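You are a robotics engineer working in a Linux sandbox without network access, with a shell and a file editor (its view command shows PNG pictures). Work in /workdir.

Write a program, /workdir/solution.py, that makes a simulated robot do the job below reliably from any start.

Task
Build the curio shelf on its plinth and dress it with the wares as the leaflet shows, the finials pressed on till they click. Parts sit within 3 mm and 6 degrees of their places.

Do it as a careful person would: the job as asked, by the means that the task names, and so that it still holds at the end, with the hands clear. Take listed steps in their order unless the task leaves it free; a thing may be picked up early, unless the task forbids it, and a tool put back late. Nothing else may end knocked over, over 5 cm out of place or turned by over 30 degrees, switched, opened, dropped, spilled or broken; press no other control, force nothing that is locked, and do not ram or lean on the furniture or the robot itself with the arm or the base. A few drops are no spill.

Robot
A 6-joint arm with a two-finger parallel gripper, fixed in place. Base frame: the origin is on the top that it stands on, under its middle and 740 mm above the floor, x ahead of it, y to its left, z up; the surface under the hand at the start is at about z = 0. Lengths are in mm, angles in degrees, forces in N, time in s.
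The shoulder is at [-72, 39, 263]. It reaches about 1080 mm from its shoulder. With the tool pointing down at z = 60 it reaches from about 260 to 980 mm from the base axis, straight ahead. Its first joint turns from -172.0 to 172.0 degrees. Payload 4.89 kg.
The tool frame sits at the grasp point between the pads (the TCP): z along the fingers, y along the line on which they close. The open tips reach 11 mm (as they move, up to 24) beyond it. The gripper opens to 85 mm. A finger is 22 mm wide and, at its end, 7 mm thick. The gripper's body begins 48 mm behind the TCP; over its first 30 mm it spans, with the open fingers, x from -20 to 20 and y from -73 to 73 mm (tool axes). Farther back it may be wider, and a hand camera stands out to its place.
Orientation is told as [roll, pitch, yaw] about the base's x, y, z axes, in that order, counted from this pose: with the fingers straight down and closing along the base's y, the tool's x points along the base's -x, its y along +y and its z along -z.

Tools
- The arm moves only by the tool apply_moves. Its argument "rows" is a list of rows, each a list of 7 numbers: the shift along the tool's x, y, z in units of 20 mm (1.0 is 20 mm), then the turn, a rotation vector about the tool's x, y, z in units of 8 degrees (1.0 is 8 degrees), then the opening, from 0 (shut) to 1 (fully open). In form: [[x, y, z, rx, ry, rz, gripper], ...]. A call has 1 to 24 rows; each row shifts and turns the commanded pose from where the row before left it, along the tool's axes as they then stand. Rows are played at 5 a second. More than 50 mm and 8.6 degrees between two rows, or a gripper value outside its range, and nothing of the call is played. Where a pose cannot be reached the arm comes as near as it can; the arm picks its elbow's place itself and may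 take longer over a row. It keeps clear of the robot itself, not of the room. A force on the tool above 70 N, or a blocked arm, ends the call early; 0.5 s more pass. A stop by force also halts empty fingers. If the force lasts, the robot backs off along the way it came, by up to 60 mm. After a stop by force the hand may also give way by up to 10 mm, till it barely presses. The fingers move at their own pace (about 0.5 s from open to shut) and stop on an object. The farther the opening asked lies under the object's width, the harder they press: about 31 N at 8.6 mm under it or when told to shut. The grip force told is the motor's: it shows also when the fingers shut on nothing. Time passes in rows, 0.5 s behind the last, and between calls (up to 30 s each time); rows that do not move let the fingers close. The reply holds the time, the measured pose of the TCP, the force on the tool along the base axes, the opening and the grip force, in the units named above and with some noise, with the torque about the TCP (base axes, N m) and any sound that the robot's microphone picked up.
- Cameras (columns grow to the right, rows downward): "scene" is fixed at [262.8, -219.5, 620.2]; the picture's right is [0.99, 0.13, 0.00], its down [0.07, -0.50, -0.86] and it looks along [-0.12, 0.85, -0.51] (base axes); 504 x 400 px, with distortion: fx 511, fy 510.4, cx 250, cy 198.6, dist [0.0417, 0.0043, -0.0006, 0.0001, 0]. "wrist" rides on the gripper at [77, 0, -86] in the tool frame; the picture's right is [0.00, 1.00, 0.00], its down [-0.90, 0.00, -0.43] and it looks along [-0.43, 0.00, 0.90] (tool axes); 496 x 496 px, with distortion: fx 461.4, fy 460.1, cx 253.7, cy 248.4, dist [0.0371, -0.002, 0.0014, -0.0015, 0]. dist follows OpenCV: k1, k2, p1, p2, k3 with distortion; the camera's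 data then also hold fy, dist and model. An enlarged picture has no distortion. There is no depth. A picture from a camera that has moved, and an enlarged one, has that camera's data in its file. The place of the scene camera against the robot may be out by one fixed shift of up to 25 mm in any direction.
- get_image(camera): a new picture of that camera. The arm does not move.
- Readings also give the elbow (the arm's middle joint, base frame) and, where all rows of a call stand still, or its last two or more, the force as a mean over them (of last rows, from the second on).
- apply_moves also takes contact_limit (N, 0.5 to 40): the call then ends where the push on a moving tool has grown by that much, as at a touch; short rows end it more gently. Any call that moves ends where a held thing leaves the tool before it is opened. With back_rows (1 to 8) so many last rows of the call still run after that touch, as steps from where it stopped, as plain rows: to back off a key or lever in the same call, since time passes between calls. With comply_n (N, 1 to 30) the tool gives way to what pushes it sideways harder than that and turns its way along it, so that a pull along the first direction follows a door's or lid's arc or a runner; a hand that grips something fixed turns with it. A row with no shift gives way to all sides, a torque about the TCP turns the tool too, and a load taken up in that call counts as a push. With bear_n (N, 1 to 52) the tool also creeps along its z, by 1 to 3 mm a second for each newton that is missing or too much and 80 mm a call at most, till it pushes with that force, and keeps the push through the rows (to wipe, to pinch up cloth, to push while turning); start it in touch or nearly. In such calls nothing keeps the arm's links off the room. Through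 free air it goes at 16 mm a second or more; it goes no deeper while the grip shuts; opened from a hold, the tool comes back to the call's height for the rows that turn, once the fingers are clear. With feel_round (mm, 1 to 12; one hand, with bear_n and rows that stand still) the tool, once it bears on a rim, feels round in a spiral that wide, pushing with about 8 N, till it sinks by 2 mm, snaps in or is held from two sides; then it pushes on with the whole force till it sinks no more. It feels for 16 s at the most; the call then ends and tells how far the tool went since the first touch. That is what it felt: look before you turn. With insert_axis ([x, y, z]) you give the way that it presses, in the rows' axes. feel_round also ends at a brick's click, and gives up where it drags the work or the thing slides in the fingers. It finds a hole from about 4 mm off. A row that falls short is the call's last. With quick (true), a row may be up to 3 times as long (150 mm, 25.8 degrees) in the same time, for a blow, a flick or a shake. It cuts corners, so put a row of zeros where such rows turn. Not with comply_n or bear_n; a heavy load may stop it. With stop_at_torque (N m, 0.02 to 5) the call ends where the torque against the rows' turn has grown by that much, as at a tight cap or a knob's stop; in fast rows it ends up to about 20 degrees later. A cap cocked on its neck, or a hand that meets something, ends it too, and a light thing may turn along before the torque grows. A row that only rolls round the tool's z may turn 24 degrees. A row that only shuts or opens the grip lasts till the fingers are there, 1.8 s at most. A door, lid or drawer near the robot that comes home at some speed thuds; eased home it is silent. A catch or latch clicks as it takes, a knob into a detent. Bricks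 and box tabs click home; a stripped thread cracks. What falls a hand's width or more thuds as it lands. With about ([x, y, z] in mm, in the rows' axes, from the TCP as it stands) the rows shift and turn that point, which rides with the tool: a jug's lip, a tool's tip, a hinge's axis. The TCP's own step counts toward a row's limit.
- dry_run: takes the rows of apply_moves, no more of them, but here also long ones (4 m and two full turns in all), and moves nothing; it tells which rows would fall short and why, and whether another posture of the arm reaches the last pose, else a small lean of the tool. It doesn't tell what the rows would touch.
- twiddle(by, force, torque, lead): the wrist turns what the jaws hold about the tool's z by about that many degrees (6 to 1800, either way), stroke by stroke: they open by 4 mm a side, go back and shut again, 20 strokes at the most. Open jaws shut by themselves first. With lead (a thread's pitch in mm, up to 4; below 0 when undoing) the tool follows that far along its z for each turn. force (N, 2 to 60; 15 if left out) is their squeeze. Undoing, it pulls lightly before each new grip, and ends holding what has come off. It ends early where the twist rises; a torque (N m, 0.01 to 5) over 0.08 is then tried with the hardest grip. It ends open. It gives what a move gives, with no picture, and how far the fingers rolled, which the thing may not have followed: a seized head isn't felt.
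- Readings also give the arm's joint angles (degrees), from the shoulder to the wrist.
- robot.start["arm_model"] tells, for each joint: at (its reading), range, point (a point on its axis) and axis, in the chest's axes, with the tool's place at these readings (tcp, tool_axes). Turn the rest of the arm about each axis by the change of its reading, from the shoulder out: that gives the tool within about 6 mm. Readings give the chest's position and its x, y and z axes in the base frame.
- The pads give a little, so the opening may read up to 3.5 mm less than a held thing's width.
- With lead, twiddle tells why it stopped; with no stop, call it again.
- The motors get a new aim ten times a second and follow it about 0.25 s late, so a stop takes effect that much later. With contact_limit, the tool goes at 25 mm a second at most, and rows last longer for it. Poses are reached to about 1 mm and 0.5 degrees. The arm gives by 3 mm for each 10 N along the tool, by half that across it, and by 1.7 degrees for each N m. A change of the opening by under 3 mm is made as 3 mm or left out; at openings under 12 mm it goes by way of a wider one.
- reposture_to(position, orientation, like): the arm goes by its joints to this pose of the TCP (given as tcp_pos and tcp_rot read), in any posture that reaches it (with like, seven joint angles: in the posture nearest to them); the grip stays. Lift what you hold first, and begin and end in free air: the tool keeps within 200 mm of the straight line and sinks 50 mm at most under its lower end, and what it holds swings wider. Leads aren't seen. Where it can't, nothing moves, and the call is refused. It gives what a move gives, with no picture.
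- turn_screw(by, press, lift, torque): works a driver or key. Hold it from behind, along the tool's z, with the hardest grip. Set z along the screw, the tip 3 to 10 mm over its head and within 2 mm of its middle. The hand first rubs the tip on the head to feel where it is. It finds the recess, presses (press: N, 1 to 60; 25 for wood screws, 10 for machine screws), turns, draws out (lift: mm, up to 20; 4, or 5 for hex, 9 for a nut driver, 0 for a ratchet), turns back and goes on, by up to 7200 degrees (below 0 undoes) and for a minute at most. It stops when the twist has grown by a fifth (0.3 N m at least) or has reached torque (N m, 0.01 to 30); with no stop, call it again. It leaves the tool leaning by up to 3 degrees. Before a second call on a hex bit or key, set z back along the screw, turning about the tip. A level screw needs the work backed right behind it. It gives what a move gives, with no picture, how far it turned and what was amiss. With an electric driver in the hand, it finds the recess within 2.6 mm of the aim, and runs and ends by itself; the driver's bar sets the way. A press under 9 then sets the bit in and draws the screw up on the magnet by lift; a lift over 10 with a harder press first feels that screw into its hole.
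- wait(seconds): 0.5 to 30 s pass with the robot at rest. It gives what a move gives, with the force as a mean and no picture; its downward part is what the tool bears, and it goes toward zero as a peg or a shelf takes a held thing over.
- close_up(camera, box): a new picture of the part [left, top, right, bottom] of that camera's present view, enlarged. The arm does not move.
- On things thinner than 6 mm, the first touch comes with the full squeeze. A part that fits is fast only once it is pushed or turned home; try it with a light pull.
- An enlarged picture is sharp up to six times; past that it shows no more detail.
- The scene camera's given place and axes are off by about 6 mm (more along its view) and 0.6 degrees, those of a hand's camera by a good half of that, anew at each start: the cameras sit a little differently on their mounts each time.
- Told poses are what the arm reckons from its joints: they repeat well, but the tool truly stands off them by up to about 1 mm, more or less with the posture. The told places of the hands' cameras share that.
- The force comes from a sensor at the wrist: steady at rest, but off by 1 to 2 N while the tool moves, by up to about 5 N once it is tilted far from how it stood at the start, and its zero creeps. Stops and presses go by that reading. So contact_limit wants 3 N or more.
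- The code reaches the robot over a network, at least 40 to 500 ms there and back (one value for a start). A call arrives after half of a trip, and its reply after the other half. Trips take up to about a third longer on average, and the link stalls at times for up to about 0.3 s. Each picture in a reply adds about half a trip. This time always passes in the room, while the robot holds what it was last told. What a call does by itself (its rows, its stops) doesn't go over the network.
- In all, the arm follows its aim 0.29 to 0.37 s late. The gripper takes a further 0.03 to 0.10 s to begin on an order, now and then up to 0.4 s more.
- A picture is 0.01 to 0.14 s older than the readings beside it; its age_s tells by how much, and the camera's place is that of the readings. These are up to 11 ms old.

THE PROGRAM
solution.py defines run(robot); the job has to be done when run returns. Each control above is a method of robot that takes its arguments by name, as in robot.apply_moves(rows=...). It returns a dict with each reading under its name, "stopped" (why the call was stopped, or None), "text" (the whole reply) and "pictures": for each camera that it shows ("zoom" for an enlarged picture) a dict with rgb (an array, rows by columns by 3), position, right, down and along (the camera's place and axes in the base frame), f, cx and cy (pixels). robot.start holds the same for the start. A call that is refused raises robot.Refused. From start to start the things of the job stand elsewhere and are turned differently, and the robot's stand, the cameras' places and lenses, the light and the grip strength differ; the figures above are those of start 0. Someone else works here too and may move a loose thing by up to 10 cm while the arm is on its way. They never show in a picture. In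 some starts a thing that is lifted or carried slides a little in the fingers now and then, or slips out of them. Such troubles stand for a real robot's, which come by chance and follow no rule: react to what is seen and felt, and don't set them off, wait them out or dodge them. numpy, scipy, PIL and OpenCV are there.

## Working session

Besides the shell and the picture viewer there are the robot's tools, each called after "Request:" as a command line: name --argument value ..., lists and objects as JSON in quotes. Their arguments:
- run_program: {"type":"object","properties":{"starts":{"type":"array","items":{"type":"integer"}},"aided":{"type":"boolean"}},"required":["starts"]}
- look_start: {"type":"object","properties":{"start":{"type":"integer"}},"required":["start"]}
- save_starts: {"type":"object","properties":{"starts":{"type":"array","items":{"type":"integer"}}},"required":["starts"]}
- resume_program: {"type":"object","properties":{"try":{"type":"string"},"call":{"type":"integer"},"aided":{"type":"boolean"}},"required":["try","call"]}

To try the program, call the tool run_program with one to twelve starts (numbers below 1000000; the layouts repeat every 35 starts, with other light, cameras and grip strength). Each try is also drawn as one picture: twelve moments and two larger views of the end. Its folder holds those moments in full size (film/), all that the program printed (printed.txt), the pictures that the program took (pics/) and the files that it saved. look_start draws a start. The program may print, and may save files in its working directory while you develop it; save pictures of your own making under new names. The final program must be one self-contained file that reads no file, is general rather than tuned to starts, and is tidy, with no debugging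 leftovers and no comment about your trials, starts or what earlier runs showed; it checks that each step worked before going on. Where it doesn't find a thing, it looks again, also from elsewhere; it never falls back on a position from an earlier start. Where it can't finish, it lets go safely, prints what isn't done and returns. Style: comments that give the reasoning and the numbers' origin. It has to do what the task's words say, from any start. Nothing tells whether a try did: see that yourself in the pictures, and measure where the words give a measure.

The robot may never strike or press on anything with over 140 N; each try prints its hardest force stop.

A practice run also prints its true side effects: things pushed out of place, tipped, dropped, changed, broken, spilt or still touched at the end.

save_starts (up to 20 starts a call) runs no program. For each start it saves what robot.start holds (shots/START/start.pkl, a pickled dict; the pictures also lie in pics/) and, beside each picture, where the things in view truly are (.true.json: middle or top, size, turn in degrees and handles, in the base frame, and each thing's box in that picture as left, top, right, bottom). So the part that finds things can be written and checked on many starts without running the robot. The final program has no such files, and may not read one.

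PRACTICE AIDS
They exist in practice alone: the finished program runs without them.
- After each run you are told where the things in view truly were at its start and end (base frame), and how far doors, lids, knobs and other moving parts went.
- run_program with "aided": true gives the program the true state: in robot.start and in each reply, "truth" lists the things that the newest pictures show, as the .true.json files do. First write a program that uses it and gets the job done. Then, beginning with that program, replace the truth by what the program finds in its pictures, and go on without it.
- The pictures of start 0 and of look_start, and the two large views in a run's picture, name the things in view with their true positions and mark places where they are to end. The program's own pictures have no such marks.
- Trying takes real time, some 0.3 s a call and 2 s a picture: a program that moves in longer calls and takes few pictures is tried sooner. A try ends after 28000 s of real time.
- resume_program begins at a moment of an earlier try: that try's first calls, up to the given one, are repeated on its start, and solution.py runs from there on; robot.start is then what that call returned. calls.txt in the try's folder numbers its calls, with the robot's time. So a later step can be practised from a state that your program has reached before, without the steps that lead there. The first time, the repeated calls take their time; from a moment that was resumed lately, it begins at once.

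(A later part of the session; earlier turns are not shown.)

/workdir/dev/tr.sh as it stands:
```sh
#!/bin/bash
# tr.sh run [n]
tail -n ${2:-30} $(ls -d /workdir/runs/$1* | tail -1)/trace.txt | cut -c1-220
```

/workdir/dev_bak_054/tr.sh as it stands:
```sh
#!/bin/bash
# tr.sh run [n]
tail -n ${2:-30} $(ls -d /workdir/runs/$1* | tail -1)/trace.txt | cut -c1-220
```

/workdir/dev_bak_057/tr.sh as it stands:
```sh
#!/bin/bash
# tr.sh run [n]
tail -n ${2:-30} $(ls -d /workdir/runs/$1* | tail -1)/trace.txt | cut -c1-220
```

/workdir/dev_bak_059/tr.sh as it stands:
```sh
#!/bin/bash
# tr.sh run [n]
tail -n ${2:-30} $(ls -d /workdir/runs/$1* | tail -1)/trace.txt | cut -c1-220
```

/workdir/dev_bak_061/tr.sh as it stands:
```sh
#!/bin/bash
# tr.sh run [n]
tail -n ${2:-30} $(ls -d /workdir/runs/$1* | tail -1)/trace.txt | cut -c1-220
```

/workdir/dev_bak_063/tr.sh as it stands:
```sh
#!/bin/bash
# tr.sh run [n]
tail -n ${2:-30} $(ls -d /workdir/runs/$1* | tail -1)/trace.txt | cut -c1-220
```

```bash
cd /workdir/dev; cat d_world.py
```

```text
# ------------------------------------------------------------------------------------------------
# The kit, and finding it on the table
# ------------------------------------------------------------------------------------------------

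class Trouble(Exception):
    """A step can't go on as planned, but may be tried again."""


class DeadEnd(Exception):
    """The job can't be finished."""


class Part:
    """A part of the kit: where it is (None while unknown), and its place in the plinth's frame."""

    def __init__(self, name, shape, x=0, z=0):
        self.name, self.shape, self.place = name, shape, shift(x, 0, z)
        self.pose = self.last_seen = None
        self.stand = None       # an upright's place in the rack
        self.done, self.searches = False, 0
        self.refound = False    # whether it has been searched for and found, and not touched since

    def lose(self):
        self.last_seen, self.pose = carry(self.pose, self.shape.middle), None
        self.done, self.searches = False, 0

    def least_merit(self):
        """How well the part has to fit a close picture to count as being where it is expected.

        A board that has been moved along its length, or a toppled finial, still fits by half.
        One that has been searched for may lie where it shows badly.
        """
        return GOOD_MERIT if self.refound else 0.55 if self.shape in WARES else 0.7


def leaflet_steps():
    """The parts in the leaflet's order; x runs to the right as one faces the name plate."""
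    return [Part("left medium upright", MEDIUM, -120, 22),
            Part("middle medium upright", MEDIUM, 0, 22),
            Part("tallest upright", TALLEST, 120, 22),
            Part("red cup", RED_CUP, -60, 22 - RECESS_DEPTH),
            Part("vase", VASE, 62, 22 - RECESS_DEPTH),
            Part("long board", LONG_BOARD, -48, 82),
            Part("tall upright", TALL, -92, 92),
            Part("white cup", WHITE_CUP, -44, 92 - RECESS_DEPTH),
            Part("lower short upright", SHORT, 24, 92),
            Part("short board", SHORT_BOARD, 73, 132),
            Part("upper short upright", SHORT, 52, 142),
            Part("blue cup", BLUE_CUP, 88, 142 - RECESS_DEPTH),
            Part("top board", TOP_BOARD, -20, 182),
            Part("left finial", FINIAL, -20 - PIN_X, 192),
            Part("right finial", FINIAL, -20 + PIN_X, 192),
            Part("teapot", TEAPOT, -20, 192 - RECESS_DEPTH),
            Part("lid", LID, -20, 192 - RECESS_DEPTH + LID_SEAT)]


GOOD_MERIT = 0.38
SHEET = Shape("dark", [block((-1300, 1300), (-1300, 1300), (-100, 0))])
SAG = 12        # about as far as a part may slide down between the pads at once


def merit(found):
    """One number for a fit. True ones reach 0.6 to 0.95; look-alikes mostly stay under 0.45."""
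    return found.support * min(1, found.fill / 0.75) * min(1, found.seen / 40)


def distinct(shape, poses):
    """The poses, without those that lie in the same place as an earlier one."""
    middles = [carry(T, shape.middle) for T in poses]
    return [T for i, T in enumerate(poses)
            if all(np.linalg.norm(middles[i] - m) > 12 for m in middles[:i])]


def both_ways(shape, T):
    """T, and T turned end for end: a rough outline hardly tells which way round a thing lies."""
    middle = pose(carry(T, shape.middle))
    return [T] if is_spun(shape, T) else [T, middle @ turn(Z, 180) @ inverse(middle) @ T]


def faces(T, point):
    """Whether a point lies before a leaflet at pose T, so that it can be read from there."""
    return angle_between(carry(inverse(T), point) * (1, 1, 0), -Y) < 45


def rival_poses(shape, T):
    """Poses that a distant picture can't tell from T."""
    if shape is TEAPOT:
        return [T @ turn(Z, yaw) for yaw in range(0, 360, 24)]
    return both_ways(shape, T)


class Clutter:
    """Whatever else stands about, as a map of cells that are taken up to one height."""

    CELL, CORNER, CELLS = 5, np.array([-1300, -1300]), 520

    def __init__(self, taken, height):
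        self.away = distance_transform_edt(~taken) * self.CELL if taken.any() else taken + 1e3
        self.low, self.high = np.r_[self.CORNER, 0], np.r_[-self.CORNER, height]
        outlines = cv2.findContours(np.uint8(taken), cv2.RETR_EXTERNAL, cv2.CHAIN_APPROX_SIMPLE)[0]
        self.solids = [np.array([(*xy, z) for xy in outline[:, 0] * self.CELL + self.CORNER
                                 for z in (0, height)]) for outline in outlines]

    def depth(self, points):
        cells = ((points[:, :2] - self.CORNER) / self.CELL).round().astype(int)
        column, row = np.clip(cells, 0, self.CELLS - 1).T
        return -np.maximum(self.away[row, column], points[:, 2] - self.high[2])

    @classmethod
    def level(cls, views, images, z):
        return sum(view.level(image, z, cls.CORNER, cls.CELL, cls.CELLS)
                   for view, image in zip(views, images))

    @classmethod
    def table_outline(cls, views):
        """The corners of the rectangle round the table top."""
        table = cls.level(views, [v.mask("table") for v in views], 0) > 0.6
        table = cv2.morphologyEx(table.astype(np.uint8), cv2.MORPH_OPEN, np.ones((7, 7)))
        outline = max(cv2.findContours(table, cv2.RETR_EXTERNAL, cv2.CHAIN_APPROX_SIMPLE)[0],
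                      key=cv2.contourArea)
        return cv2.boxPoints(cv2.minAreaRect(outline)) * cls.CELL + cls.CORNER

    @classmethod
    def mapped(cls, views, known, outline):
        """Maps of unknown things. A cell is free from the height at which table shows in it."""
        unknown = [v.usable * v.apart_from(known) for v in views]
        table = [v.mask("table") * u for v, u in zip(views, unknown)]
        on_table = cv2.fillConvexPoly(np.zeros((cls.CELLS,) * 2, np.uint8),
                                      ((outline - cls.CORNER) / cls.CELL).astype(np.int32), 1)
        taken = (cls.level(views, unknown, 0) > 0.9) & (cv2.erode(on_table, np.ones((7, 7))) > 0)
        maps = []
        for z, height in ((0, 35), (30, 70), (65, 110)):
            taken &= cls.level(views, table, z) < 0.4
            taken = cv2.morphologyEx(taken.astype(np.uint8), cv2.MORPH_OPEN, np.ones((3, 3))) > 0
            maps.append((cls(taken, height), np.eye(4)))
        return maps


def walls(outline):
    """What the arm keeps out of, round the table.

    The robot stands at a free corner, and walls run along the edges far from it. Furniture may
    stand beyond the other two; next to the robot, whose own links need the room, there is none.
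    """
    wall = Shape("white", [block((10, 300), (-1500, 1500), (0, 1500))])
    furniture = Shape("dark", [block((150, 600), (450 * way, 1500 * way), (0, 1500))
                               for way in (1, -1)])
    for a, b in zip(outline, np.roll(outline, -1, axis=0)):
        out = unit((a + b) / 2 - outline.mean(0))
        yield wall if a @ out > 550 else furniture, turn(Z, heading(out)) @ shift(a @ out, 0, 0)


class Bench:
    """What is known of the table, and the moves and looks that keep it up to date."""

    def __init__(self, arm):
        self.arm, self.parts = arm, leaflet_steps()
        self.plinth = Part("plinth", PLINTH)
        self.rack = Part("rack", RACK)
        self.leaflet = Part("leaflet", LEAFLET)
        self.fixed, self.outline = [(STAND, np.eye(4))], None
        self.clutter = [(Clutter(np.zeros((Clutter.CELLS,) * 2, bool), 0), np.eye(4))]
        self.held = self.grip = None        # the part in the hand, and its pose in the tool frame
        self.shaken = False                 # whether a fall may have upset other things
        self.shelf_lost = False             # whether there are signs that the plinth has been moved
        # The scene camera is aimed at the work.
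        scene = arm.robot.start["pictures"]["scene"]
        eye, along = np.array(scene["position"]), np.array(scene["along"])
        self.bearing = heading(eye - along * eye[2] / along[2] - WAIST)

    def point(self, radius, z=0, turned=0):
        """A point so far from the robot towards the work, or at a bearing turned from that."""
        return carry(shift(*WAIST[:2], z) @ turn(Z, self.bearing + turned), radius * X)

    def things(self, *without):
        if self.held:
            self.held.pose = self.arm.tool @ self.grip
        everything = [self.plinth, self.rack, self.leaflet] + self.parts
        return [(p.shape, p.pose) for p in everything if p.pose is not None and p not in without]

    def obstacles(self, *without):
        return self.things(self.held, *without) + self.fixed + self.clutter

    def loose(self):
        """The parts that lie on the table."""
        return [p for p in self.parts if p.pose is not None and p is not self.held
                and lowest(p.shape, p.pose) < 4]

    # ---- Getting about

    def hand(self):
        """The gap between the fingers, and points all over what they hold."""
        if self.held:
            return self.arm.gap, carry(self.grip, self.held.shape.skin)
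        return self.arm.opening, NO_LOAD

    def room(self, poses):
        """The least room for the hand as it is now, with its load, at these poses."""
        gap, load = self.hand()
        return hand_clearance(poses, gap, self.obstacles(), load)

    def sight(self, part, T, tool):
        """The share of the part at pose T that other things leave in sight of the hand's camera."""
        points, eye = carry(T, part.shape.core[:40]), (tool @ MOUNT)[:3, 3]
        hidden = [shape.hides(carry(inverse(U), points), carry(inverse(U), eye), 0)
                  for shape, U in self.things(part)]
        return 1 - np.any(hidden, axis=0).mean()

    def clear_routes(self, start, goal, gap, load, obstacles):
        # Any loose part may have been moved since it was seen, so cross above the tallest of them.
        tallest = max([10] + [p.shape.high[2] for p in self.loose() if p.shape not in UPRIGHTS])
        aloft = obstacles + [(SHEET, shift(0, 0, tallest - 8))]

        def room(poses):
            return hand_clearance(poses, gap, obstacles, load)

        def room_aloft(poses):
            """A load may sag in the fingers on the way."""
            sagged = [raised(T, -SAG) for T in poses[::2]] if len(load) else []
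            return hand_clearance(poses + sagged, gap, aloft, load)
        return routes(start, goal, room, room_aloft)

    def has_way(self, T, gap, load, obstacles):
        """Whether a clear way leads from pose T to the free air high over the work."""
        above = hand_pose(self.point(550, 430), self.bearing)
        return any(self.clear_routes(T, above, gap, load, obstacles))

    def way_to(self, goal, then=()):
        """A clear path to goal, from where the arm can go on to the poses then; or None."""
        start, step = self.arm.aim, 30 if self.held else 45
        for A, B in self.clear_routes(start, goal, *self.hand(), self.obstacles()):
            over = sweep(A, B, step)
            if self.arm.reaches([A, *over[::-(len(over) // 8 + 1)][::-1], goal, *then]):
                # The arm lags by a third of a second: a still row stops it cutting a corner.
                legs = line(start, A, step), over, line(B, goal, step)
                return [T for leg in legs for T in leg + leg[-1:]]
            dbg('dry run fails')
        return None

    def follow(self, path, **options):
        """Plays a path and returns why it stopped short, or None. A lost load is a Trouble."""
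        gap = self.arm.gap
        stop = self.arm.play(path, **options)
        if stop: dbg('stop',stop[:90],self.arm.tool[:3,3],self.arm.force,self.arm.gap)
        if self.held and (self.arm.gap < gap - 4 or stop and "left" in stop):
            part = self.held
            self.arm.set_fingers(0)
            dbg('DROP',self.held.name,stop,self.arm.gap,(self.arm.tool@self.grip)[:3,3])
            if self.arm.gap > 3:        # a tapered part can slide a long way and still be held
                raise Trouble(f"the {part.name} slid in the fingers")
            self.held, self.shaken, part.pose = None, True, self.arm.tool @ self.grip
            part.lose()
            raise Trouble(f"the {part.name} slipped out of the fingers")
        return stop

    def move(self, goal, step, **options):
        """Goes straight to goal, in rows of step mm, and settles there."""
        return self.follow(line(self.arm.aim, goal, step) + [goal], **options)

    def travel(self, goal, then=()):
        path = self.way_to(goal, then)
        if path is None:
            raise Trouble("there is no clear way for the arm")
        if self.follow(path):
            raise Trouble("the arm was stopped on its way")

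    def face(self, point, distance, yaws=(0, 35, -35, 70, -70, 110, -110, 150, -150),
             leans=(0, -15, 15, -30, 30)):
        """Aims the camera at point, from the first free one of these directions (0 is outward)."""
        if not self.held and hand_clearance([self.arm.aim], FULL_GAP, self.obstacles()) > 20:
            self.arm.opening = FULL_GAP     # open fingers hide less of the picture's middle
        outward = heading(point - WAIST)
        for further, lean, yaw in itertools.product((0, 80), leans, yaws):
            T = look_pose(point, outward + yaw, distance + further, lean)
            if arm_at(T)[1] > 6 and self.room([T]) > 20:
                path = self.way_to(T)
                if path and not self.follow(path):
                    return True
        return False

    # ---- Finding things

    def sweep_views(self, offsets, rings):
        """Pictures from high up, at these bearings from the work's, on (radius, lean) rings."""
        views = []
        for radius, lean in rings:
            # Right of -92 degrees the stand's post is in the forearm's way.
            bearings = np.unique(np.maximum(self.bearing + np.array(offsets), -92))
            if heading(self.arm.aim[:3, 3] - WAIST) > bearings.mean():
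                bearings = bearings[::-1]
            for bearing in bearings:
                T = hand_pose(self.point(radius, 430, bearing - self.bearing), bearing, lean)
                path = self.way_to(T) if self.room([T]) > 20 else None
                if path and not self.follow(path):
                    views.append(self.arm.look())
        return views

    def first_sweep(self):
        return self.sweep_views((-50, -25, 0, 25, 50), ((500, 0), (430, 22)))

    def second_sweep(self):
        return self.sweep_views((-62, -37, -12, 12, 37, 62), ((680, 8), (480, 12)))

    def search(self, views, shape, rest, others, count):
        """Fits of a shape that rests on the table as in the pose rest, the best first."""
        if not views:
            return []
        # From one yaw to the next the shape's ends move by about 9 mm.
        step = 360 if is_spun(shape, rest) else np.clip(500 / shape.radius, 3, 30)
        yaws = np.arange(0, 360, step)
        # The leaflet hides all behind it, so only its foot marks its place clearly.
        probe = LEAFLET_FOOT if shape is LEAFLET else shape
< truncated 88 characters >others)
                  if inside(self.outline, T[:3, 3]) > 0.2 * probe.radius - 5)
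        fits = [fit(views, shape, U, on_level(U, 0.3, 0.1), others, 5 + shape.radius / 20)
                for T in itertools.islice(likely, count) for U in both_ways(probe, T)]
        return sorted(fits, key=merit, reverse=True)

    def inspect(self, part, T):
        """Takes a close picture of what seems to be the part at pose T, and fits it there."""
        if not self.face(carry(T, part.shape.middle), 220 + 0.5 * part.shape.radius):
            return Fit(T, 0.0, 0.0, 0.0)
        view = self.arm.look(part.shape, T)
        return max((fit([view], part.shape, U, on_level(U), self.things(part), 6)
                    for U in rival_poses(part.shape, T)), key=merit)

    def find(self, part, views):
        """Looks for a part as the kit is laid out. A close picture has to agree."""
        fits = self.search(views, part.shape, usual_rest(part.shape), self.things(), 4)
        for T in distinct(part.shape, [f.pose for f in fits if merit(f) > 0.35])[:3]:
            close = self.inspect(part, T)
            dbg('find',part.name,T[:2,3].round(),'close',close.pose[:3,3],heading(close.pose[:3,0]),*close[1:])
            if merit(close) > GOOD_MERIT:
                part.pose = close.pose
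                return

    def look_from_sides(self, point, distance, *enlarged):
        """Pictures of a point from four sides, or as many of them as the arm can get to."""
        yaws = np.array([-135, -45, 45, 135]) * (1 if posture(self.arm.aim)[5] > 0 else -1)
        return [self.arm.look(*enlarged) for yaw in yaws
                if self.face(point, distance, (yaw, yaw + 25, yaw - 25))]

    def can_rest(self, shape, T, others):
        """Whether a part can be at pose T: in nothing, and steady on the table or on something."""
        skin, core = carry(T, shape.skin), carry(T, shape.core)
        within = sum((s.depth(carry(inverse(U), core)) > 0).mean() for s, U in others
                     if (shape, s) != (LID, TEAPOT))
        # Things of the same size and colour may stand about; they were there before.
        if within > 0.15 or (self.clutter[0][0].depth(core) >= 0).mean() > 0.6:
            return False
        # A ware has many ways to lie on the bare table; a flat part lies on a face.
        steady = shape not in BOARDS + UPRIGHTS or np.abs(T[2, :3]).max() > 0.98
        return (steady and abs(skin[:, 2].min()) < 4
                or clearance(skin, self.things() + self.clutter) < 4)

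    def search_anyhow(self, views, shape, centre, radius, hints, others):
        """Fits of a shape in any pose near centre, the best first; hints are poses to try too."""
        if len(views) < 2:
            return []
        freedom, fits = (5, 5, 5, 10, 10, 10), []
        poses = tumbled(views, shape, centre, radius, others, self.clutter)
        # A round ware shows few edges when it stands on its foot or rim, and so scores low there.
        rests = [resting(shape, Y, tilt) for tilt in (0, tilts(shape)[0])]
        poses += [pose(carry(T, shape.middle) - carry(rest, shape.middle)) @ rest
                  for T in distinct(shape, poses)[:2] for rest in rests if is_spun(shape, rest)]
        # The teapot's belly has the same outline whichever way up it lies.
        belly = shift(0, 0, TEAPOT.middle[2])
        poses += [T @ belly @ turn(axis, 180) @ inverse(belly)
                  for T in poses[:2] for axis in (X, Y, Z) if shape is TEAPOT]
        for T in hints + poses:
            found = fit(views, shape, T, freedom, others, 4)
            if 0.4 < merit(found) < 0.85:       # it may have settled on some of the edges only
                found = max(found, fit(views, shape, found.pose, freedom, others, 8), key=merit)
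            dbg('  anyhow',carry(found.pose,shape.middle),found.pose[2,:3],*found[1:],self.can_rest(shape,found.pose,others))
            if merit(found) > 0.35 and self.can_rest(shape, found.pose, others):
                fits.append(found)
        # A pose that is mostly hidden may fit well by chance.
        return sorted(fits, key=lambda f: (0.4 - merit(f)) * np.sqrt(f.seen))

    def pick_out(self, part, views, spot, others):
        """The pose of a part that lies anyhow near a spot, from far views, then close; or None."""
        shape, fits = part.shape, []
        # What falls near its place, or near the rack, may well have dropped in.
        places = [T for T in (part.pose, self.plinth.pose @ part.place, part.stand)
                  if T is not None and (T is part.pose or plan_distance(T[:3, 3], spot) < 60)]
        hints = [raised(T, height) for T in places for height in (0, 8)]
        guesses = [f.pose for f in self.search_anyhow(views, shape, spot, 170, hints, others)]
        for T in distinct(shape, guesses[:1] + places + distinct(shape, guesses)[1:3]):
            if all(merit(f) < 0.8 for f in fits):
                middle = carry(T, shape.middle)
                close = self.look_from_sides(middle, 230 + shape.radius, shape, T)
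                dbg('close',part.name,middle,len(close))
                close += views if len(close) < 2 else []    # at the end of its reach
                likely = both_ways(shape, T) + hints
                fits += self.search_anyhow(close, shape, middle, 20, likely, others)[:1]
        found = max(fits, key=merit, default=None)
        if found is None or merit(found) < 0.58:
            return None
        dbg('FOUND',part.name,carry(found.pose,shape.middle),found.pose[2,:3],merit(found))
        return right_way_up(shape, levelled(shape, found.pose))

    def upset(self, parts, views):
        """Those of the parts that the views show not to be where they were."""
        def has_moved(p):
            found = fit(views, p.shape, p.pose, (2, 2, 2, 2, 2, 2), self.things(p), 3)
            moved = np.linalg.norm(carry(found.pose - p.pose, p.shape.middle))
            dbg('  check',p.name,moved,*found[1:])
            # From this far, woodwork that hasn't moved scores 0.7 and more, and wares 0.6.
            least = 0.55 if p.shape.colour == "wood" else 0.4
            return found.seen > 100 and (merit(found) < least or moved > 5.5)
        # A finial that has clicked is fast.
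        return [p for p in parts if not (p.done and p.shape is FINIAL) and has_moved(p)]

    def woodwork(self):
        """The plinth with the boards and uprights built on it, and the shape of them all."""
        wood = [self.plinth] + [p for p in self.parts if p.done and p.shape in BOARDS + UPRIGHTS]
        return wood, joined([(p.shape, p.place) for p in wood])

    def move_shelf(self, T):
        """Notes that the plinth, with all that stands on it, is at pose T."""
        change = T @ inverse(self.plinth.pose)
        for p in [self.plinth] + [p for p in self.parts if p.done]:
            p.pose = change @ p.pose

    def find_shelf(self):
        """Looks for the shelf round where it stood: someone may have moved it by up to 10 cm."""
        (wood, shape), T, self.shelf_lost = self.woodwork(), self.plinth.pose, False
        views = self.look_from_sides(carry(T, shape.middle), 480)
        if not views:
            return
        others = self.things(*wood, *(p for p in self.parts if p.done))
        yaws = heading(T[:3, 0]) + np.arange(-60, 61, 3)
        likely = candidates(views, shape, np.eye(4), T[:3, 3], 130, yaws, others)
        found = max((fit(views, shape, U, on_level(U, 0.3, 0.1), others, 12)
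                     for U in (T, *itertools.islice(likely, 4))), key=merit)
        dbg('SHELF',difference(T,found.pose),*found[1:])
        if merit(found) > 0.5:
            self.move_shelf(found.pose)

    def find_near(self, part, spot):
        """Looks for a part round a spot, and for any that its fall has upset there."""
        views = self.look_from_sides(spot * (1, 1, 0.5), 420)
        dbg('near',part.name,spot,len(views))
        if self.upset([self.plinth], views):
            self.find_shelf()
        near = [p for p in self.parts
                if self.shaken and p.pose is not None and plan_distance(p.pose[:3, 3], spot) < 250]
        doubtful, self.shaken = self.upset(near, views), False
        # A small shape may fit a piece of a larger one, but not the other way round.
        for p in sorted([part, *doubtful], key=lambda p: -p.shape.radius):
            # One that was only covered passes the test once the thing on it is known.
            if p is not part and not self.upset([p], views):
                doubtful.remove(p)
            elif (T := self.pick_out(p, views, spot, self.things(*doubtful))) is not None:
                p.pose, p.done, p.refound = T, False, True
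                doubtful = [other for other in doubtful if other is not p]
        for p in self.upset(doubtful, views):
            dbg('UPSET',p.name)
            p.lose()
        return part.pose is not None

    def find_again(self, part):
        """Looks for a lost part round where it was last seen, then all over the table."""
        part.searches += 1
        if part.last_seen is not None and self.find_near(part, part.last_seen):
            return
        shape, views = part.shape, self.first_sweep() + self.second_sweep()
        fits = [found for tilt in (0, tilts(shape)[0])
                for found in self.search(views, shape, resting(shape, Y, tilt), self.things(), 8)
                if merit(found) > 0.3 and self.can_rest(shape, found.pose, self.things())]
        for T in distinct(shape, [f.pose for f in sorted(fits, key=merit, reverse=True)])[:3]:
            if self.find_near(part, carry(T, shape.middle)):
                return

    def find_fixtures(self, views):
        """Finds plinth, leaflet and full rack, and returns the merit of the poorest of the fits."""
        known, least = [], 1
        for thing in (self.plinth, self.leaflet, self.rack):
            shape = FULL_RACK if thing is self.rack else thing.shape
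            if thing is not self.plinth or not self.arm.optics.calibrated:
                fits = self.search(views, shape, np.eye(4), known, 6)
                if shape is LEAFLET:    # its outline is much the same from behind
                    fits = [f for f in fits if faces(f.pose, self.plinth.pose[:3, 3])]
                dbg('find',shape.colour,[round(float(merit(f)),2) for f in fits[:3]])
                if not fits:
                    return 0
                thing.pose, least = flat(fits[0].pose), min(least, merit(fits[0]))
            known.append((shape, thing.pose))
        uprights = [p for p in self.parts if p.shape in UPRIGHTS]
        for shape, T in zip(RACK_ORDER, RACK_PLACES):
            part = next(p for p in uprights if p.shape is shape)
            part.pose = part.stand = self.rack.pose @ T
            uprights.remove(part)
        return least

    def find_parts(self, views):
        """Finds what hasn't been found yet, the large things first: they then mask the pictures."""
        for part in sorted(self.parts, key=lambda p: -p.shape.radius):
            if part.pose is None:
                self.find(part, views)
        return all(p.pose is not None for p in self.parts)

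    def survey(self):
        """The first look round: the table and its walls, the kit, and what else stands there."""
        arm = self.arm
        # An arm that starts beyond the post has to swing clear of it before it draws in.
        start = posture(arm.aim)
        if start[0] < np.radians(-105):
            arm.play(sweep(arm.aim, from_posture(np.r_[np.radians(-100), start[1:]]), 45))
        views = self.first_sweep() or [arm.look()]
        arm.optics.learn_table(views, self.point(450))
        self.outline = Clutter.table_outline(views)
        self.fixed += walls(self.outline)
        dbg('table',self.outline.round().tolist(),[T[:2,3].round().tolist() for s,T in self.fixed[1:]])
        # True fits score from 0.45 up while the camera's mount is unknown, and 0.7 thereafter.
        if self.find_fixtures(views) < 0.42:
            views += self.second_sweep()
            if self.find_fixtures(views) < 0.25:
                raise DeadEnd("the plinth, the rack or the leaflet is not to be seen")
        self.study_plinth()
        if self.find_fixtures(views) < 0.6 or not self.find_parts(views):
            views += self.second_sweep()
            self.find_fixtures(views)
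            self.find_parts(views)
        for part in self.parts:
            if part.pose is None:
                self.find_again(part)
        self.clutter = Clutter.mapped(views, self.things(), self.outline)

    def study_plinth(self):
        """Looks at the plinth from all sides, to calibrate the camera and find the name plate."""
        T = self.plinth.pose
        along = heading(T[:3, 0]) - heading(T[:3, 3] - WAIST)
        yaws = sorted((along + k * 90 + 180) % 360 - 180 for k in range(4))
        views = [self.arm.look() for yaw, distance in zip(yaws, (300, 230, 300, 230))
                 if self.face(carry(T, 22 * Z), distance, (yaw, yaw + 20, yaw - 20), (0, -15, -30))]
        # A mount that is 8 mm off sets views from opposite sides 16 mm apart.
        for reach in (20, 8):
            T = calibrate(self.arm.optics, views, PLINTH, T, self.things(self.plinth), reach)

        def plate(U):
            """How much less red the pictures are where the plate would be: it is brass."""
            points = carry(U, NAME_PLATE)
            shown = [1 - v.sample(v.mask("wood"), v.project(points)[0]).mean() for v in views
                     if carry(inverse(U), v.camera[:3, 3])[1] < -85]
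            return np.mean(shown) if shown else 0.5
        dbg('mount',difference(np.eye(4),self.arm.optics.mount_error),'plate',plate(T),plate(T@turn(Z,180)),len(views),'offset',self.arm.offset)
        T = max(T, T @ turn(Z, 180), key=plate)
        self.plinth.pose = fit(views, PLINTH, T, on_level(T), self.things(self.plinth), 2).pose

    def free_spots(self, part):
        """Bare places in easy reach where the part could be put down: roomy ones near it first."""
        scored, obstacles = [], self.obstacles(part)
        for turned, radius in itertools.product(range(-60, 61, 4), range(380, 760, 30)):
            spot = self.point(radius, 0, max(turned, -80 - self.bearing))
            edge = inside(self.outline, spot)
            # Past 120 mm round the part even a leaning hand has no use for more room.
            reach = 80 + part.shape.radius
            room = min(edge, reach + clearance(np.array([[*spot[:2], 5, reach]]), obstacles))
            if room > min(part.shape.radius, 30) + 20 and edge > part.shape.radius + 40:
                scored.append((0.05 * np.linalg.norm(spot - part.pose[:3, 3]) - room, spot))
        spots = []
        for _, spot in sorted(scored, key=lambda pair: pair[0]):
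            if all(np.linalg.norm(spot - other) > 80 for other in spots):
                spots.append(spot)
        return spots[:5]
```

```bash
cd /workdir/dev; ./tr.sh 064_start175 2000 >/dev/null 2>&1; grep -nE "==|DROP|near|FOUND|check red|UPSET|TROUBLE|inspect|placed" ../runs/064_start175/trace.txt | cut -c1-200 | head -100
```

```text
19:[77] == left medium upright put_home [-28.16 505.59  18.  ] [159.33 505.34  22.  ] [  -0.   90. -151.] [ 0. 90. 17.]
37:[110]  placed [-0.48 -0.08 -0.22  0.04 -0.1  -0.03] 0.84 1.0 353.96
38:[110] == middle medium upright put_home [  7.71 558.59  18.  ] [241.39 593.65  21.83] [-0. 90. 26.] [-0. 90. 13.]
54:[140]  placed [-0.28 -0.14 -0.17  0.02 -0.25 -0.18] 0.83 1.0 353.29
55:[140] == tallest upright put_home [-64.03 452.59  18.  ] [322.75 682.05  21.57] [-0. 90. 33.] [-0. 90. 11.]
79:[176]  placed [ 0.86 -0.05 -0.53 -0.05 -0.04  0.34] 0.95 0.99357533 447.90
82:[179] == red cup put_home [-202.06  485.77   -0.11] [199.05 549.26  19.21] [ 0. 90. -6.] [-0. 90.  5.]
97:[204]  placed [ 0.39  0.06  0.52 -0.08  0.19  0.  ] 0.82 0.98268616 313.68
103:[207] == vase put_home [343.41 560.88  -0.09] [283.17 638.49  19.22] [-0. 90.  3.] [-0. 90.  2.]
119:[232]  placed [-0.77 -0.11 -0.    0.03 -0.14  0.  ] 0.91 0.9798637 273.23
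124:[235] == long board put_aside [414.69 856.52  -0.25] [391.75 451.16   0.  ] [-12.  91.   6.] [-12.  92.  11.]
136:[255] == long board put_home [391.73 451.46  -0.22] [208.08 558.24  81.53] [12. 88.  9.] [ -12.   93. -165.]
142:[267] DROP (test) long board [221.82 574.62 155.74]
143:[267] TROUBLE test drop long board 
144:[280] near long board [222.39 574.32 160.7 ] 4
149:[280]   check red cup 3.12 0.33 0.61429477 1277.80
184:[292] FOUND long board [243.05 522.63  36.48] [-0.35  0.   -0.94] 0.95
185:[292]   check red cup 0.27 0.76 0.8 44.35
186:[292] == long board put_aside [244.42 521.56  40.68] [387.55 448.73  87.33] [ 18. 122. -59.] [-47. 101.  11.]
194:[320] near long board [391.75 451.16  88.54] 4
215:[332] FOUND long board [323.76 411.09   5.65] [-0.  0.  1.] 0.94
216:[332] == long board put_home [323.76 411.09   0.  ] [208.08 558.24  81.53] [-0. 90. 11.] [-0. 90. 14.]
233:[363]  placed [-0.86 -0.03  0.05  0.02 -0.16  0.42] 0.99 1.0 769.74
234:[363] == tall upright put_home [-46.1  479.09  18.  ] [178.68 525.46  91.56] [-0. 90. 31.] [-0. 90. 15.]
252:[394]  placed [-0.24 -0.26 -0.03  0.07  0.13 -0.22] 0.92 1.0 433.53
254:[397] == white cup put_home [-119.79  566.89    0.3 ] [210.85 560.72  89.39] [-0. 90.  3.] [  -0.   90. -156.]
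273:[423]  placed [ 0.05  0.44  0.36 -0.06  0.13 -0.  ] 0.81 0.9949828 310.24
274:[423] == lower short upright put_home [-10.23 532.09  18.  ] [257.09 611.12  92.23] [-0. 90. 27.] [-0. 90. 13.]
297:[456]  placed [ 0.29  1.3  -0.29 -0.13 -0.28  0.39] 0.90 1.0 310.24
304:[459] == short board put_home [261.92 868.24  -0.27] [289.99 646.84 132.06] [-0. 90. 22.] [-0. 90. 12.]
321:[491]  placed [-0.13  0.3  -0.35  0.04  0.03 -0.34] 0.96 0.97699577 734.60
322:[491] == upper short upright put_home [ 25.64 585.09  18.  ] [275.15 631.81 141.56] [-0. 90. 24.] [-0. 90. 13.]
340:[521]  placed [ 0.    0.28 -0.27 -0.06 -0.29  0.08] 0.91 1.0 310.40
344:[524] == blue cup put_home [126.87 412.16   0.03] [299.76 657.54 139.12] [-0. 90. 17.] [-0. 90.  2.]
366:[551]  placed [-0.35  0.57  0.29 -0.01  0.04  0.  ] 0.89 0.9184699 279.87
371:[554] == top board put_home [107.39 729.79  -0.56] [225.38 578.99 181.27] [ 0. 90. 30.] [-0. 90. 15.]
394:[587]  placed [-0.2  -0.43  0.43 -0.35  0.36  0.09] 0.98 1.0 721.11
398:[590] == left finial put_aside [125.61 658.63   7.32] [317.42 416.75   7.5 ] [  0.  90. 140.] [-0. 90. 12.]
410:[611] == left finial put_aside [316.58 417.45   7.38] [327.38 422.5    0.  ] [52. 83.  5.] [   7.   53. -101.]
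422:[630] == left finial put_home [326.58 422.14  -0.04] [165.52 512.36 192.05] [  0.  90. -47.] [ 0. 90.  6.]
441:[659]  placed [ 0.59 -0.22  0.07  0.05  0.02  0.  ] 0.95 1.0 78.46
445:[677] == right finial put_aside [185.95 704.55   7.52] [327.38 434.     7.5 ] [ 0. 90. 70.] [  0.  90. -48.]
457:[697] == right finial put_aside [329.39 434.19   7.5 ] [327.38 422.5    0.  ] [-16.  57. -63.] [54. 83.  5.]
469:[716] == right finial put_home [326.93 421.75   0.01] [288.31 644.3  191.6 ] [ 0. 90.  2.] [ 0. 90.  2.]
492:[746]  placed [ 0.97  0.45  0.25 -0.02  0.13  0.  ] 0.94 1.0 79.98
497:[776] == teapot put_home [519.77 719.23  -0.36] [227.16 579.   189.09] [  0.  90. 155.] [ 0. 90. 14.]
503:[789] DROP (test) teapot [240.61 589.53 254.71]
504:[789] TROUBLE test drop teapot 
505:[802] near teapot [235.95 585.82 279.42] 4
510:[802]   check red cup 1.33 0.77 0.70311624 166.12
558:[814] FOUND teapot [267.71 607.22 216.94] [0.   0.01 1.  ] 0.92
559:[814] == teapot put_home [273.13 609.68 192.22] [227.16 579.   189.09] [ 0. 90. 34.] [ 0. 90. 14.]
577:[838]  placed [-0.06 -0.36  0.3   0.21  0.05 -0.83] 0.82 0.9925698 457.20
579:[841] == lid put_home [478.49 803.55   0.06] [227.56 578.79 229.75] [-0. 90.  1.] [ 0. 90.  5.]
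585:[853] DROP (test) lid [227.32 580.43 280.96]
586:[853] TROUBLE test drop lid 
587:[866] near lid [227.36 580.41 294.66] 4
592:[866]   check red cup 1.58 0.68 0.7878403 170.16
631:[878] FOUND lid [268.95 449.05  14.88] [ 0.01 -0.01  1.  ] 1.00
632:[878] == lid put_home [268.95 449.05   0.  ] [227.56 578.79 229.75] [ 0. 90. -6.] [-0. 90.  5.]
652:[908]  placed [ 0.31 -0.07 -0.14  0.    0.18  0.  ] 0.95 1.0 136.82
653:[915] inspect 2
657:[915]   check red cup 2.31 0.66 0.81304777 408.03
```

```bash
cd /workdir/dev; ./tr.sh 064_start173 2000 >/dev/null 2>&1; grep -nE "==|DROP|near|FOUND|UPSET|TROUBLE|inspect|placed|STOP|table" ../runs/064_start173/trace.txt | cut -c1-200 | head -100; cat xdrop.py
```

```text
1:[31] table [[-184.0, 5.0], [562.0, -748.0], [1140.0, -176.0], [395.0, 578.0]] [[-90.0, -89.0], [652.0, -659.0], [488.0, 483.0], [-94.0, 95.0]]
21:[100] == left medium upright put_home [415.12 146.12  18.  ] [390.13 -50.23  21.96] [  -0.   90. -125.] [-0. 90.  2.]
27:[111] DROP (test) left medium upright [413.1  144.87 122.8 ]
28:[111] TROUBLE test drop left medium upright 
29:[124] near left medium upright [413.09 144.98 152.8 ] 4
64:[136] FOUND left medium upright [408.92 153.61  48.75] [0.28 0.   0.96] 0.98
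65:[136] == left medium upright put_home [413.91 146.8   19.97] [390.13 -50.23  21.96] [17. 73. 42.] [40. 89.  1.]
153:[249] TROUBLE the left medium upright doesn't go into its place 
294:[522] near left medium upright [499.56 346.96  33.76] 4
319:[534] FOUND left medium upright [491.22 342.25   5.47] [ 1.    0.02 -0.01] 0.98
320:[534] == left medium upright put_aside [465.22 327.28   5.  ] [514.56 320.98   5.  ] [ 0. 90. -5.] [  0.  90. -94.]
333:[566] == left medium upright put_aside [515.12 320.91   4.71] [414.04 146.62  19.81] [  3. 114. -83.] [  44.   63. -155.]
352:[611] near left medium upright [409.04 153.47  48.59] 4
381:[623] FOUND left medium upright [408.96 154.12  48.87] [-0.3  -0.    0.95] 0.96
382:[623] == left medium upright put_home [414.26 146.92  20.23] [390.02 -50.22  21.91] [29. 68. 34.] [53. 89.  1.]
398:[655]  placed [-1.42  0.3  -0.42 -0.18  0.02  0.22] 0.99 1.0 366.82
399:[655] == middle medium upright put_home [453.25  94.71  18.  ] [ 489.85 -119.64   21.94] [-0. 90. 48.] [-0. 90.  2.]
415:[685]  placed [-0.24 -0.33 -0.31  0.08 -0.01 -0.31] 0.83 1.0 355.28
416:[685] == tallest upright put_home [377.   197.52  18.  ] [ 587.57 -187.38   21.7 ] [-0. 90. 64.] [-0. 90.  1.]
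431:[717]  placed [ 1.06 -0.5  -0.38 -0.05  0.15  0.02] 0.92 0.9916801 451.04
437:[720] == red cup put_home [ 305.63 -181.17   -0.01] [439.13 -83.33  19.42] [-0. 90.  9.] [-0. 90. -8.]
452:[746]  placed [-0.07 -0.02  0.06 -0.11 -0.02  0.  ] 0.84 0.98325855 311.69
454:[749] == vase put_home [467.41 225.53   0.08] [ 539.25 -154.65   19.74] [-0. 90.  3.] [-0. 90. -8.]
470:[774]  placed [-0.27  0.21 -0.07  0.02 -0.08 -0.  ] 0.89 0.95761555 269.33
474:[777] == long board put_home [ 776.21 -311.48    0.09] [449.39 -91.    82.41] [ -0.  90. -20.] [-0. 90.  2.]
491:[810]  placed [-0.36 -0.24  0.42  0.07  0.31 -0.17] 0.97 1.0 761.22
492:[810] == tall upright put_home [396.06 171.82  18.  ] [412.93 -66.34  93.07] [-0. 90. 60.] [-0. 90.  3.]
510:[840]  placed [ 0.35 -0.26 -0.35  0.01  0.05 -0.13] 0.90 1.0 437.49
513:[843] == white cup put_home [225.02 -59.71   0.11] [452.21 -94.12  90.09] [ 35. 101. -15.] [36. 93. -5.]
519:[854] DROP (test) white cup [224.51 -59.45 231.33]
520:[854] TROUBLE test drop white cup 
521:[864] near white cup [224.49 -59.5  245.33] 3
553:[875] FOUND white cup [165.53 -32.04  14.52] [ 0.04 -0.01 -1.  ] 0.68
554:[875] STOP 

# ---- practice only: let parts fall on purpose
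_follow=Bench.follow; _take=Job.take; DROPPED=set(); P_DROP=0.4
def _t(s,part,grip):
    if not hasattr(s,'rng'): s.rng=np.random.default_rng(int(abs(s.arm.robot.start['tcp_pos'][0]*10))+SEED)
    s.drop=int(s.rng.integers(5,42)) if part.name not in DROPPED and s.rng.random()<P_DROP and ONLY in part.name else None
    _take(s,part,grip)
def _f(s,path,**o):
    if s.held and getattr(s,'drop',None) is not None:
        if s.drop>=len(path): s.drop-=len(path)
        else:
            arm=s.arm; path=path[:s.drop+2]; s.drop=None; DROPPED.add(s.held.name)
            if len(path)>20: arm.play(path[:-10]); path=path[-10:]
            rows=arm.rows(path)
            for r in rows[-2:]: r[6]=min(1,(arm.gap+10)/85)
            arm.note(arm.robot.apply_moves(rows=rows)); arm.aim=path[-1]; arm.opening=rows[-1][6]*85
            dbg('DROP (test)',s.held.name,(arm.tool@s.grip)[:3,3])
            part,s.held,s.shaken=s.held,None,True; part.pose=arm.tool@s.grip; part.lose()
            raise Trouble('test drop '+part.name)
    return _follow(s,path,**o)
Bench.follow=_f; Job.take=_t
SEED=1; ONLY=""
```

```bash
cd /workdir/dev; sed -n 142,233p ../runs/064_start175/trace.txt | cut -c1-170; sed -n 653,680p ../runs/064_start175/trace.txt | cut -c1-170
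```

```text
[267] DROP (test) long board [221.82 574.62 155.74]
[267] TROUBLE test drop long board 
[280] near long board [222.39 574.32 160.7 ] 4
[280]   check plinth 1.54 0.76 0.9949798 3593.91
[280]   check left medium upright 1.68 0.85 0.9968454 1525.56
[280]   check middle medium upright 1.26 0.85 1.0 1506.32
[280]   check tallest upright 1.45 0.88 0.9597839 1964.60
[280]   check red cup 3.12 0.33 0.61429477 1277.80
[280]   check vase 0.42 0.79 0.94350785 1119.22
[280]   check lower short upright 1.74 0.86 0.9975407 928.72
[280]   check upper short upright 1.22 0.91 0.9986294 1055.69
[280]   check blue cup 0.56 0.82 0.85934436 1203.89
[280]   check top board 1.84 0.93 0.96994793 3897.26
[280]   check left finial 2.13 0.95 1.0 329.71
[280]   check right finial 1.85 0.91 0.992179 367.70
[280]   anyhow [208.05 559.6   85.13] [-0.08  0.08  0.99] 0.24 0.8401812 3865.10 True
[280]   anyhow [210.79 556.58  95.29] [-0.04  0.01  1.  ] 0.19 0.7895925 4195.17 True
[280]   anyhow [242.73 522.65  36.93] [-0.35 -0.01 -0.94] 0.92 0.9955672 3513.24 True
[280]   anyhow [242.7  522.67  36.95] [-0.35 -0.01 -0.94] 0.91 0.9955296 3544.08 True
[280]   anyhow [241.09 522.1   34.04] [-0.3  -0.01 -0.95] 0.69 0.99522585 3506.03 True
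[280]   anyhow [242.74 522.64  36.94] [ 0.35  0.01 -0.94] 0.81 0.9971293 3508.98 True
[280]   anyhow [240.75 521.91  33.24] [-0.3   0.    0.96] 0.61 0.9963787 3911.00 True
[280]   anyhow [239.84 525.13  39.31] [-0.32 -0.01 -0.95] 0.60 0.99032396 3492.23 True
[280]   anyhow [241.37 525.44  16.4 ] [-0.07  0.02  1.  ] 0.38 0.9885837 3628.79 False
[280]   anyhow [240.34 525.77  23.85] [-0.16  0.01 -0.99] 0.50 0.99576247 3669.66 True
[280]   anyhow [241.28 525.75  12.5 ] [-0.04  0.02  1.  ] 0.42 0.99103266 2403.34 False
[280]   anyhow [238.69 542.53  62.93] [-0.37  0.88 -0.3 ] 0.32 0.9246145 3213.14 True
[292] close long board [242.73 522.65  36.93] 4
[292]   anyhow [243.05 522.63  36.48] [-0.35  0.   -0.94] 0.95 0.98856294 3688.99 True
[292]   anyhow [242.57 523.34  37.07] [-0.31  0.02 -0.95] 0.16 0.8611309 2893.98 False
[292]   anyhow [206.65 560.75  86.96] [-0.06 -0.06  1.  ] 0.16 0.7764767 3353.12 True
[292]   anyhow [205.93 560.53  94.93] [ 0.   -0.02  1.  ] 0.15 0.7291904 3216.01 True
[292]   anyhow [243.05 522.63  36.48] [-0.35  0.   -0.94] 0.95 0.988574 3689.00 True
[292]   anyhow [241.6  522.83  34.69] [-0.31  0.01 -0.95] 0.61 0.9925533 3723.60 True
[292]   anyhow [239.11 522.46  20.  ] [-0.13 -0.04 -0.99] 0.28 0.9735356 3667.25 True
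[292]   anyhow [226.95 542.91  23.72] [-0.06 -0.   -1.  ] 0.25 0.92668766 3309.23 True
[292]   anyhow [224.3  539.86  29.08] [-0.14  0.01 -0.99] 0.25 0.9136827 3599.66 True
[292]   anyhow [224.69 507.84  30.63] [-0.06 -0.99 -0.1 ] 0.15 0.88250303 2298.96 False
[292]   anyhow [252.96 508.13  12.22] [ 0.07  0.03 -1.  ] 0.18 0.8362308 3049.97 False
[292]   anyhow [227.07 543.05  27.71] [ 0.08 -0.03 -1.  ] 0.24 0.9079432 3300.32 True
[292]   anyhow [228.85 541.94  22.02] [0.05 0.04 1.  ] 0.20 0.9093915 3529.76 True
[292]   anyhow [229.27 505.61  38.01] [ 0.11 -0.99 -0.02] 0.14 0.91698086 2775.40 True
[292] FOUND long board [243.05 522.63  36.48] [-0.35  0.   -0.94] 0.95
[292]   check red cup 0.27 0.76 0.8 44.35
[292] == long board put_aside [244.42 521.56  40.68] [387.55 448.73  87.33] [ 18. 122. -59.] [-47. 101.  11.]
[295]  refit long board [ 0.05 -0.06  0.4  -0.05 -0.02 -0.08] 0.99 0.99943393 653.96
[298]  refit long board [-0.25  0.08 -0.07  0.    0.03  0.03] 0.99 0.99792874 601.92
[298]  at grip [ 0.56  0.87  0.34  0.16  0.09 -0.14]
[299]  gap 57.90 58 [-0.51  2.36 -2.1 ]
[301]  held [ 0.95  0.32 -0.44 -0.13  0.17 -0.36] 1.00 0.99400645 553.36
[305]  held [ 0.23 -0.02  0.44 -0.04  0.16 -0.04] 0.99 0.97528684 553.79
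[306]  aside [-0.3  -0.89  1.57 -0.23 -0.1   0.04] [-0.8  4.1  1.2]
[320] near long board [391.75 451.16  88.54] 4
[320]   check plinth 1.45 0.91 0.990234 2831.06
[320]   anyhow [323.61 411.19   6.01] [0. 0. 1.] 0.96 0.96524316 4243.26 True
[320]   anyhow [323.62 411.2    5.99] [ 0. -0. -1.] 0.97 0.9602651 3834.27 True
[320]   anyhow [347.87 425.18   6.02] [ 0.  0. -1.] 0.59 0.84921026 3887.57 True
[320]   anyhow [331.27 415.63   6.14] [-0. -0. -1.] 0.62 0.9292545 3834.19 True
[320]   anyhow [335.04 417.81   6.15] [-0.  0. -1.] 0.61 0.91653013 3831.77 True
[320]   anyhow [347.88 425.18   6.01] [ 0. -0.  1.] 0.55 0.84723186 4296.48 True
[320]   anyhow [340.27 420.82   6.14] [ 0.  0. -1.] 0.54 0.9063923 3889.08 True
[320]   anyhow [335.02 417.79   6.16] [-0. -0.  1.] 0.58 0.91722655 4240.73 True
[320]   anyhow [340.28 420.82   6.16] [ 0. -0.  1.] 0.51 0.9065754 4298.03 True
[320]   anyhow [329.67 407.5   30.16] [-0.   -0.76 -0.65] 0.36 0.92631626 3412.60 False
[332] close long board [323.61 411.19   6.01] 4
[332]   anyhow [323.76 411.09   5.65] [-0.  0.  1.] 0.94 0.9524669 4214.34 True
[332]   anyhow [323.78 411.12   5.69] [ 0. -0.  1.] 0.74 0.94804794 4214.28 True
[332]   anyhow [323.76 411.09   5.65] [-0.  0.  1.] 0.93 0.95244914 4214.33 True
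[332]   anyhow [340.39 420.71   5.83] [ 0.  0. -1.] 0.50 0.8952076 3732.79 True
[332]   anyhow [334.9  417.55   5.81] [ 0. -0.  1.] 0.47 0.8981756 4198.55 True
[332]   anyhow [347.99 425.07   5.71] [ 0.  0. -1.] 0.61 0.84082353 3571.71 True
[332]   anyhow [340.53 420.78   5.87] [-0. -0. -1.] 0.49 0.8468113 3720.46 True
[332]   anyhow [318.76 421.37   4.98] [ 0.01  0.11 -0.99] 0.19 0.86536235 3630.34 True
[332] FOUND long board [323.76 411.09   5.65] [-0.  0.  1.] 0.94
[332] == long board put_home [323.76 411.09   0.  ] [208.08 558.24  81.53] [-0. 90. 11.] [-0. 90. 14.]
[335]  refit long board [-0.39 -0.13  0.41 -0.    0.05 -0.03] 0.99 0.9673383 769.04
[338]  refit long board [ 0.02  0.02 -0.19  0.01 -0.13 -0.01] 0.98 0.958872 569.19
[338]  at grip [-0.79  0.3  -0.02 -0.2   0.08  0.19]
[339]  gap 57.90 58 [-0.2  -0.09  0.58]
[341]  held [ 0.76  0.11  0.16  0.1   0.07 -0.01] 0.98 0.9609116 515.94
[344]  held [ 0.09 -0.01 -0.14  0.11 -0.19  0.09] 0.99 0.96699613 514.18
[344]  shelf [ 0.07 -0.32  0.05  0.    0.   -0.08] 0.97 0.98067725 223.56
[346]  held [-0.01  0.02  0.08 -0.08  0.2  -0.08] 0.97 0.9990001 511.64
[346]  shelf [ 0.  0.  0. -0. -0.  0.] 0.00 0.00 0.00
[346]  miss [-0.52 -0.32 16.22 -0.01  0.22 -0.14]
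[348]  held [-0.01 -0.01  0.02 -0.09  0.02 -0.  ] 0.99 0.9919814 513.50
[348]  shelf [ 0.  0.  0. -0. -0.  0.] 0.00 0.00 0.00
[348]  miss [-0.31 -0.15 -0.35 -0.11  0.24 -0.13]
[360]   feel 0.47 [-0.15 -0.12 -0.47] [ 0.08 -0.31 -2.75]
[360]  down 0.47 [-0.15 -0.12 -0.47 -0.15 -0.04 -0.34] [ 0.17 -0.26  2.75] 11
[363]  shelf [ 0.8  -0.04  0.08 -0.    0.    0.05] 0.99 1.0 419.80
[363]  placed [-0.86 -0.03  0.05  0.02 -0.16  0.42] 0.99 1.0 769.74
[915] inspect 2
[915]   check left medium upright 0.90 0.88 1.0 416.07
[915]   check middle medium upright 1.23 0.91 0.995412 426.53
[915]   check tallest upright 1.35 0.85 0.84011394 915.65
[915]   check red cup 2.31 0.66 0.81304777 408.03
[915]   check vase 1.42 0.66 0.7549688 496.70
[915]   check long board 1.36 0.90 0.99967927 1306.72
[915]   check tall upright 0.71 0.81 0.9992 767.53
[915]   check white cup 1.74 0.69 0.8142771 462.59
[915]   check lower short upright 0.81 0.85 1.0 368.32
[915]   check short board 1.12 0.90 0.91162837 1016.02
[915]   check upper short upright 0.81 0.78 0.9643184 365.16
[915]   check blue cup 1.69 0.89 0.8376092 163.87
[915]   check top board 0.51 0.88 0.9969618 1380.41
[915]   check teapot 1.44 0.76 0.999678 561.40
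[915]   check lid 0.77 0.76 1.0 147.36
```

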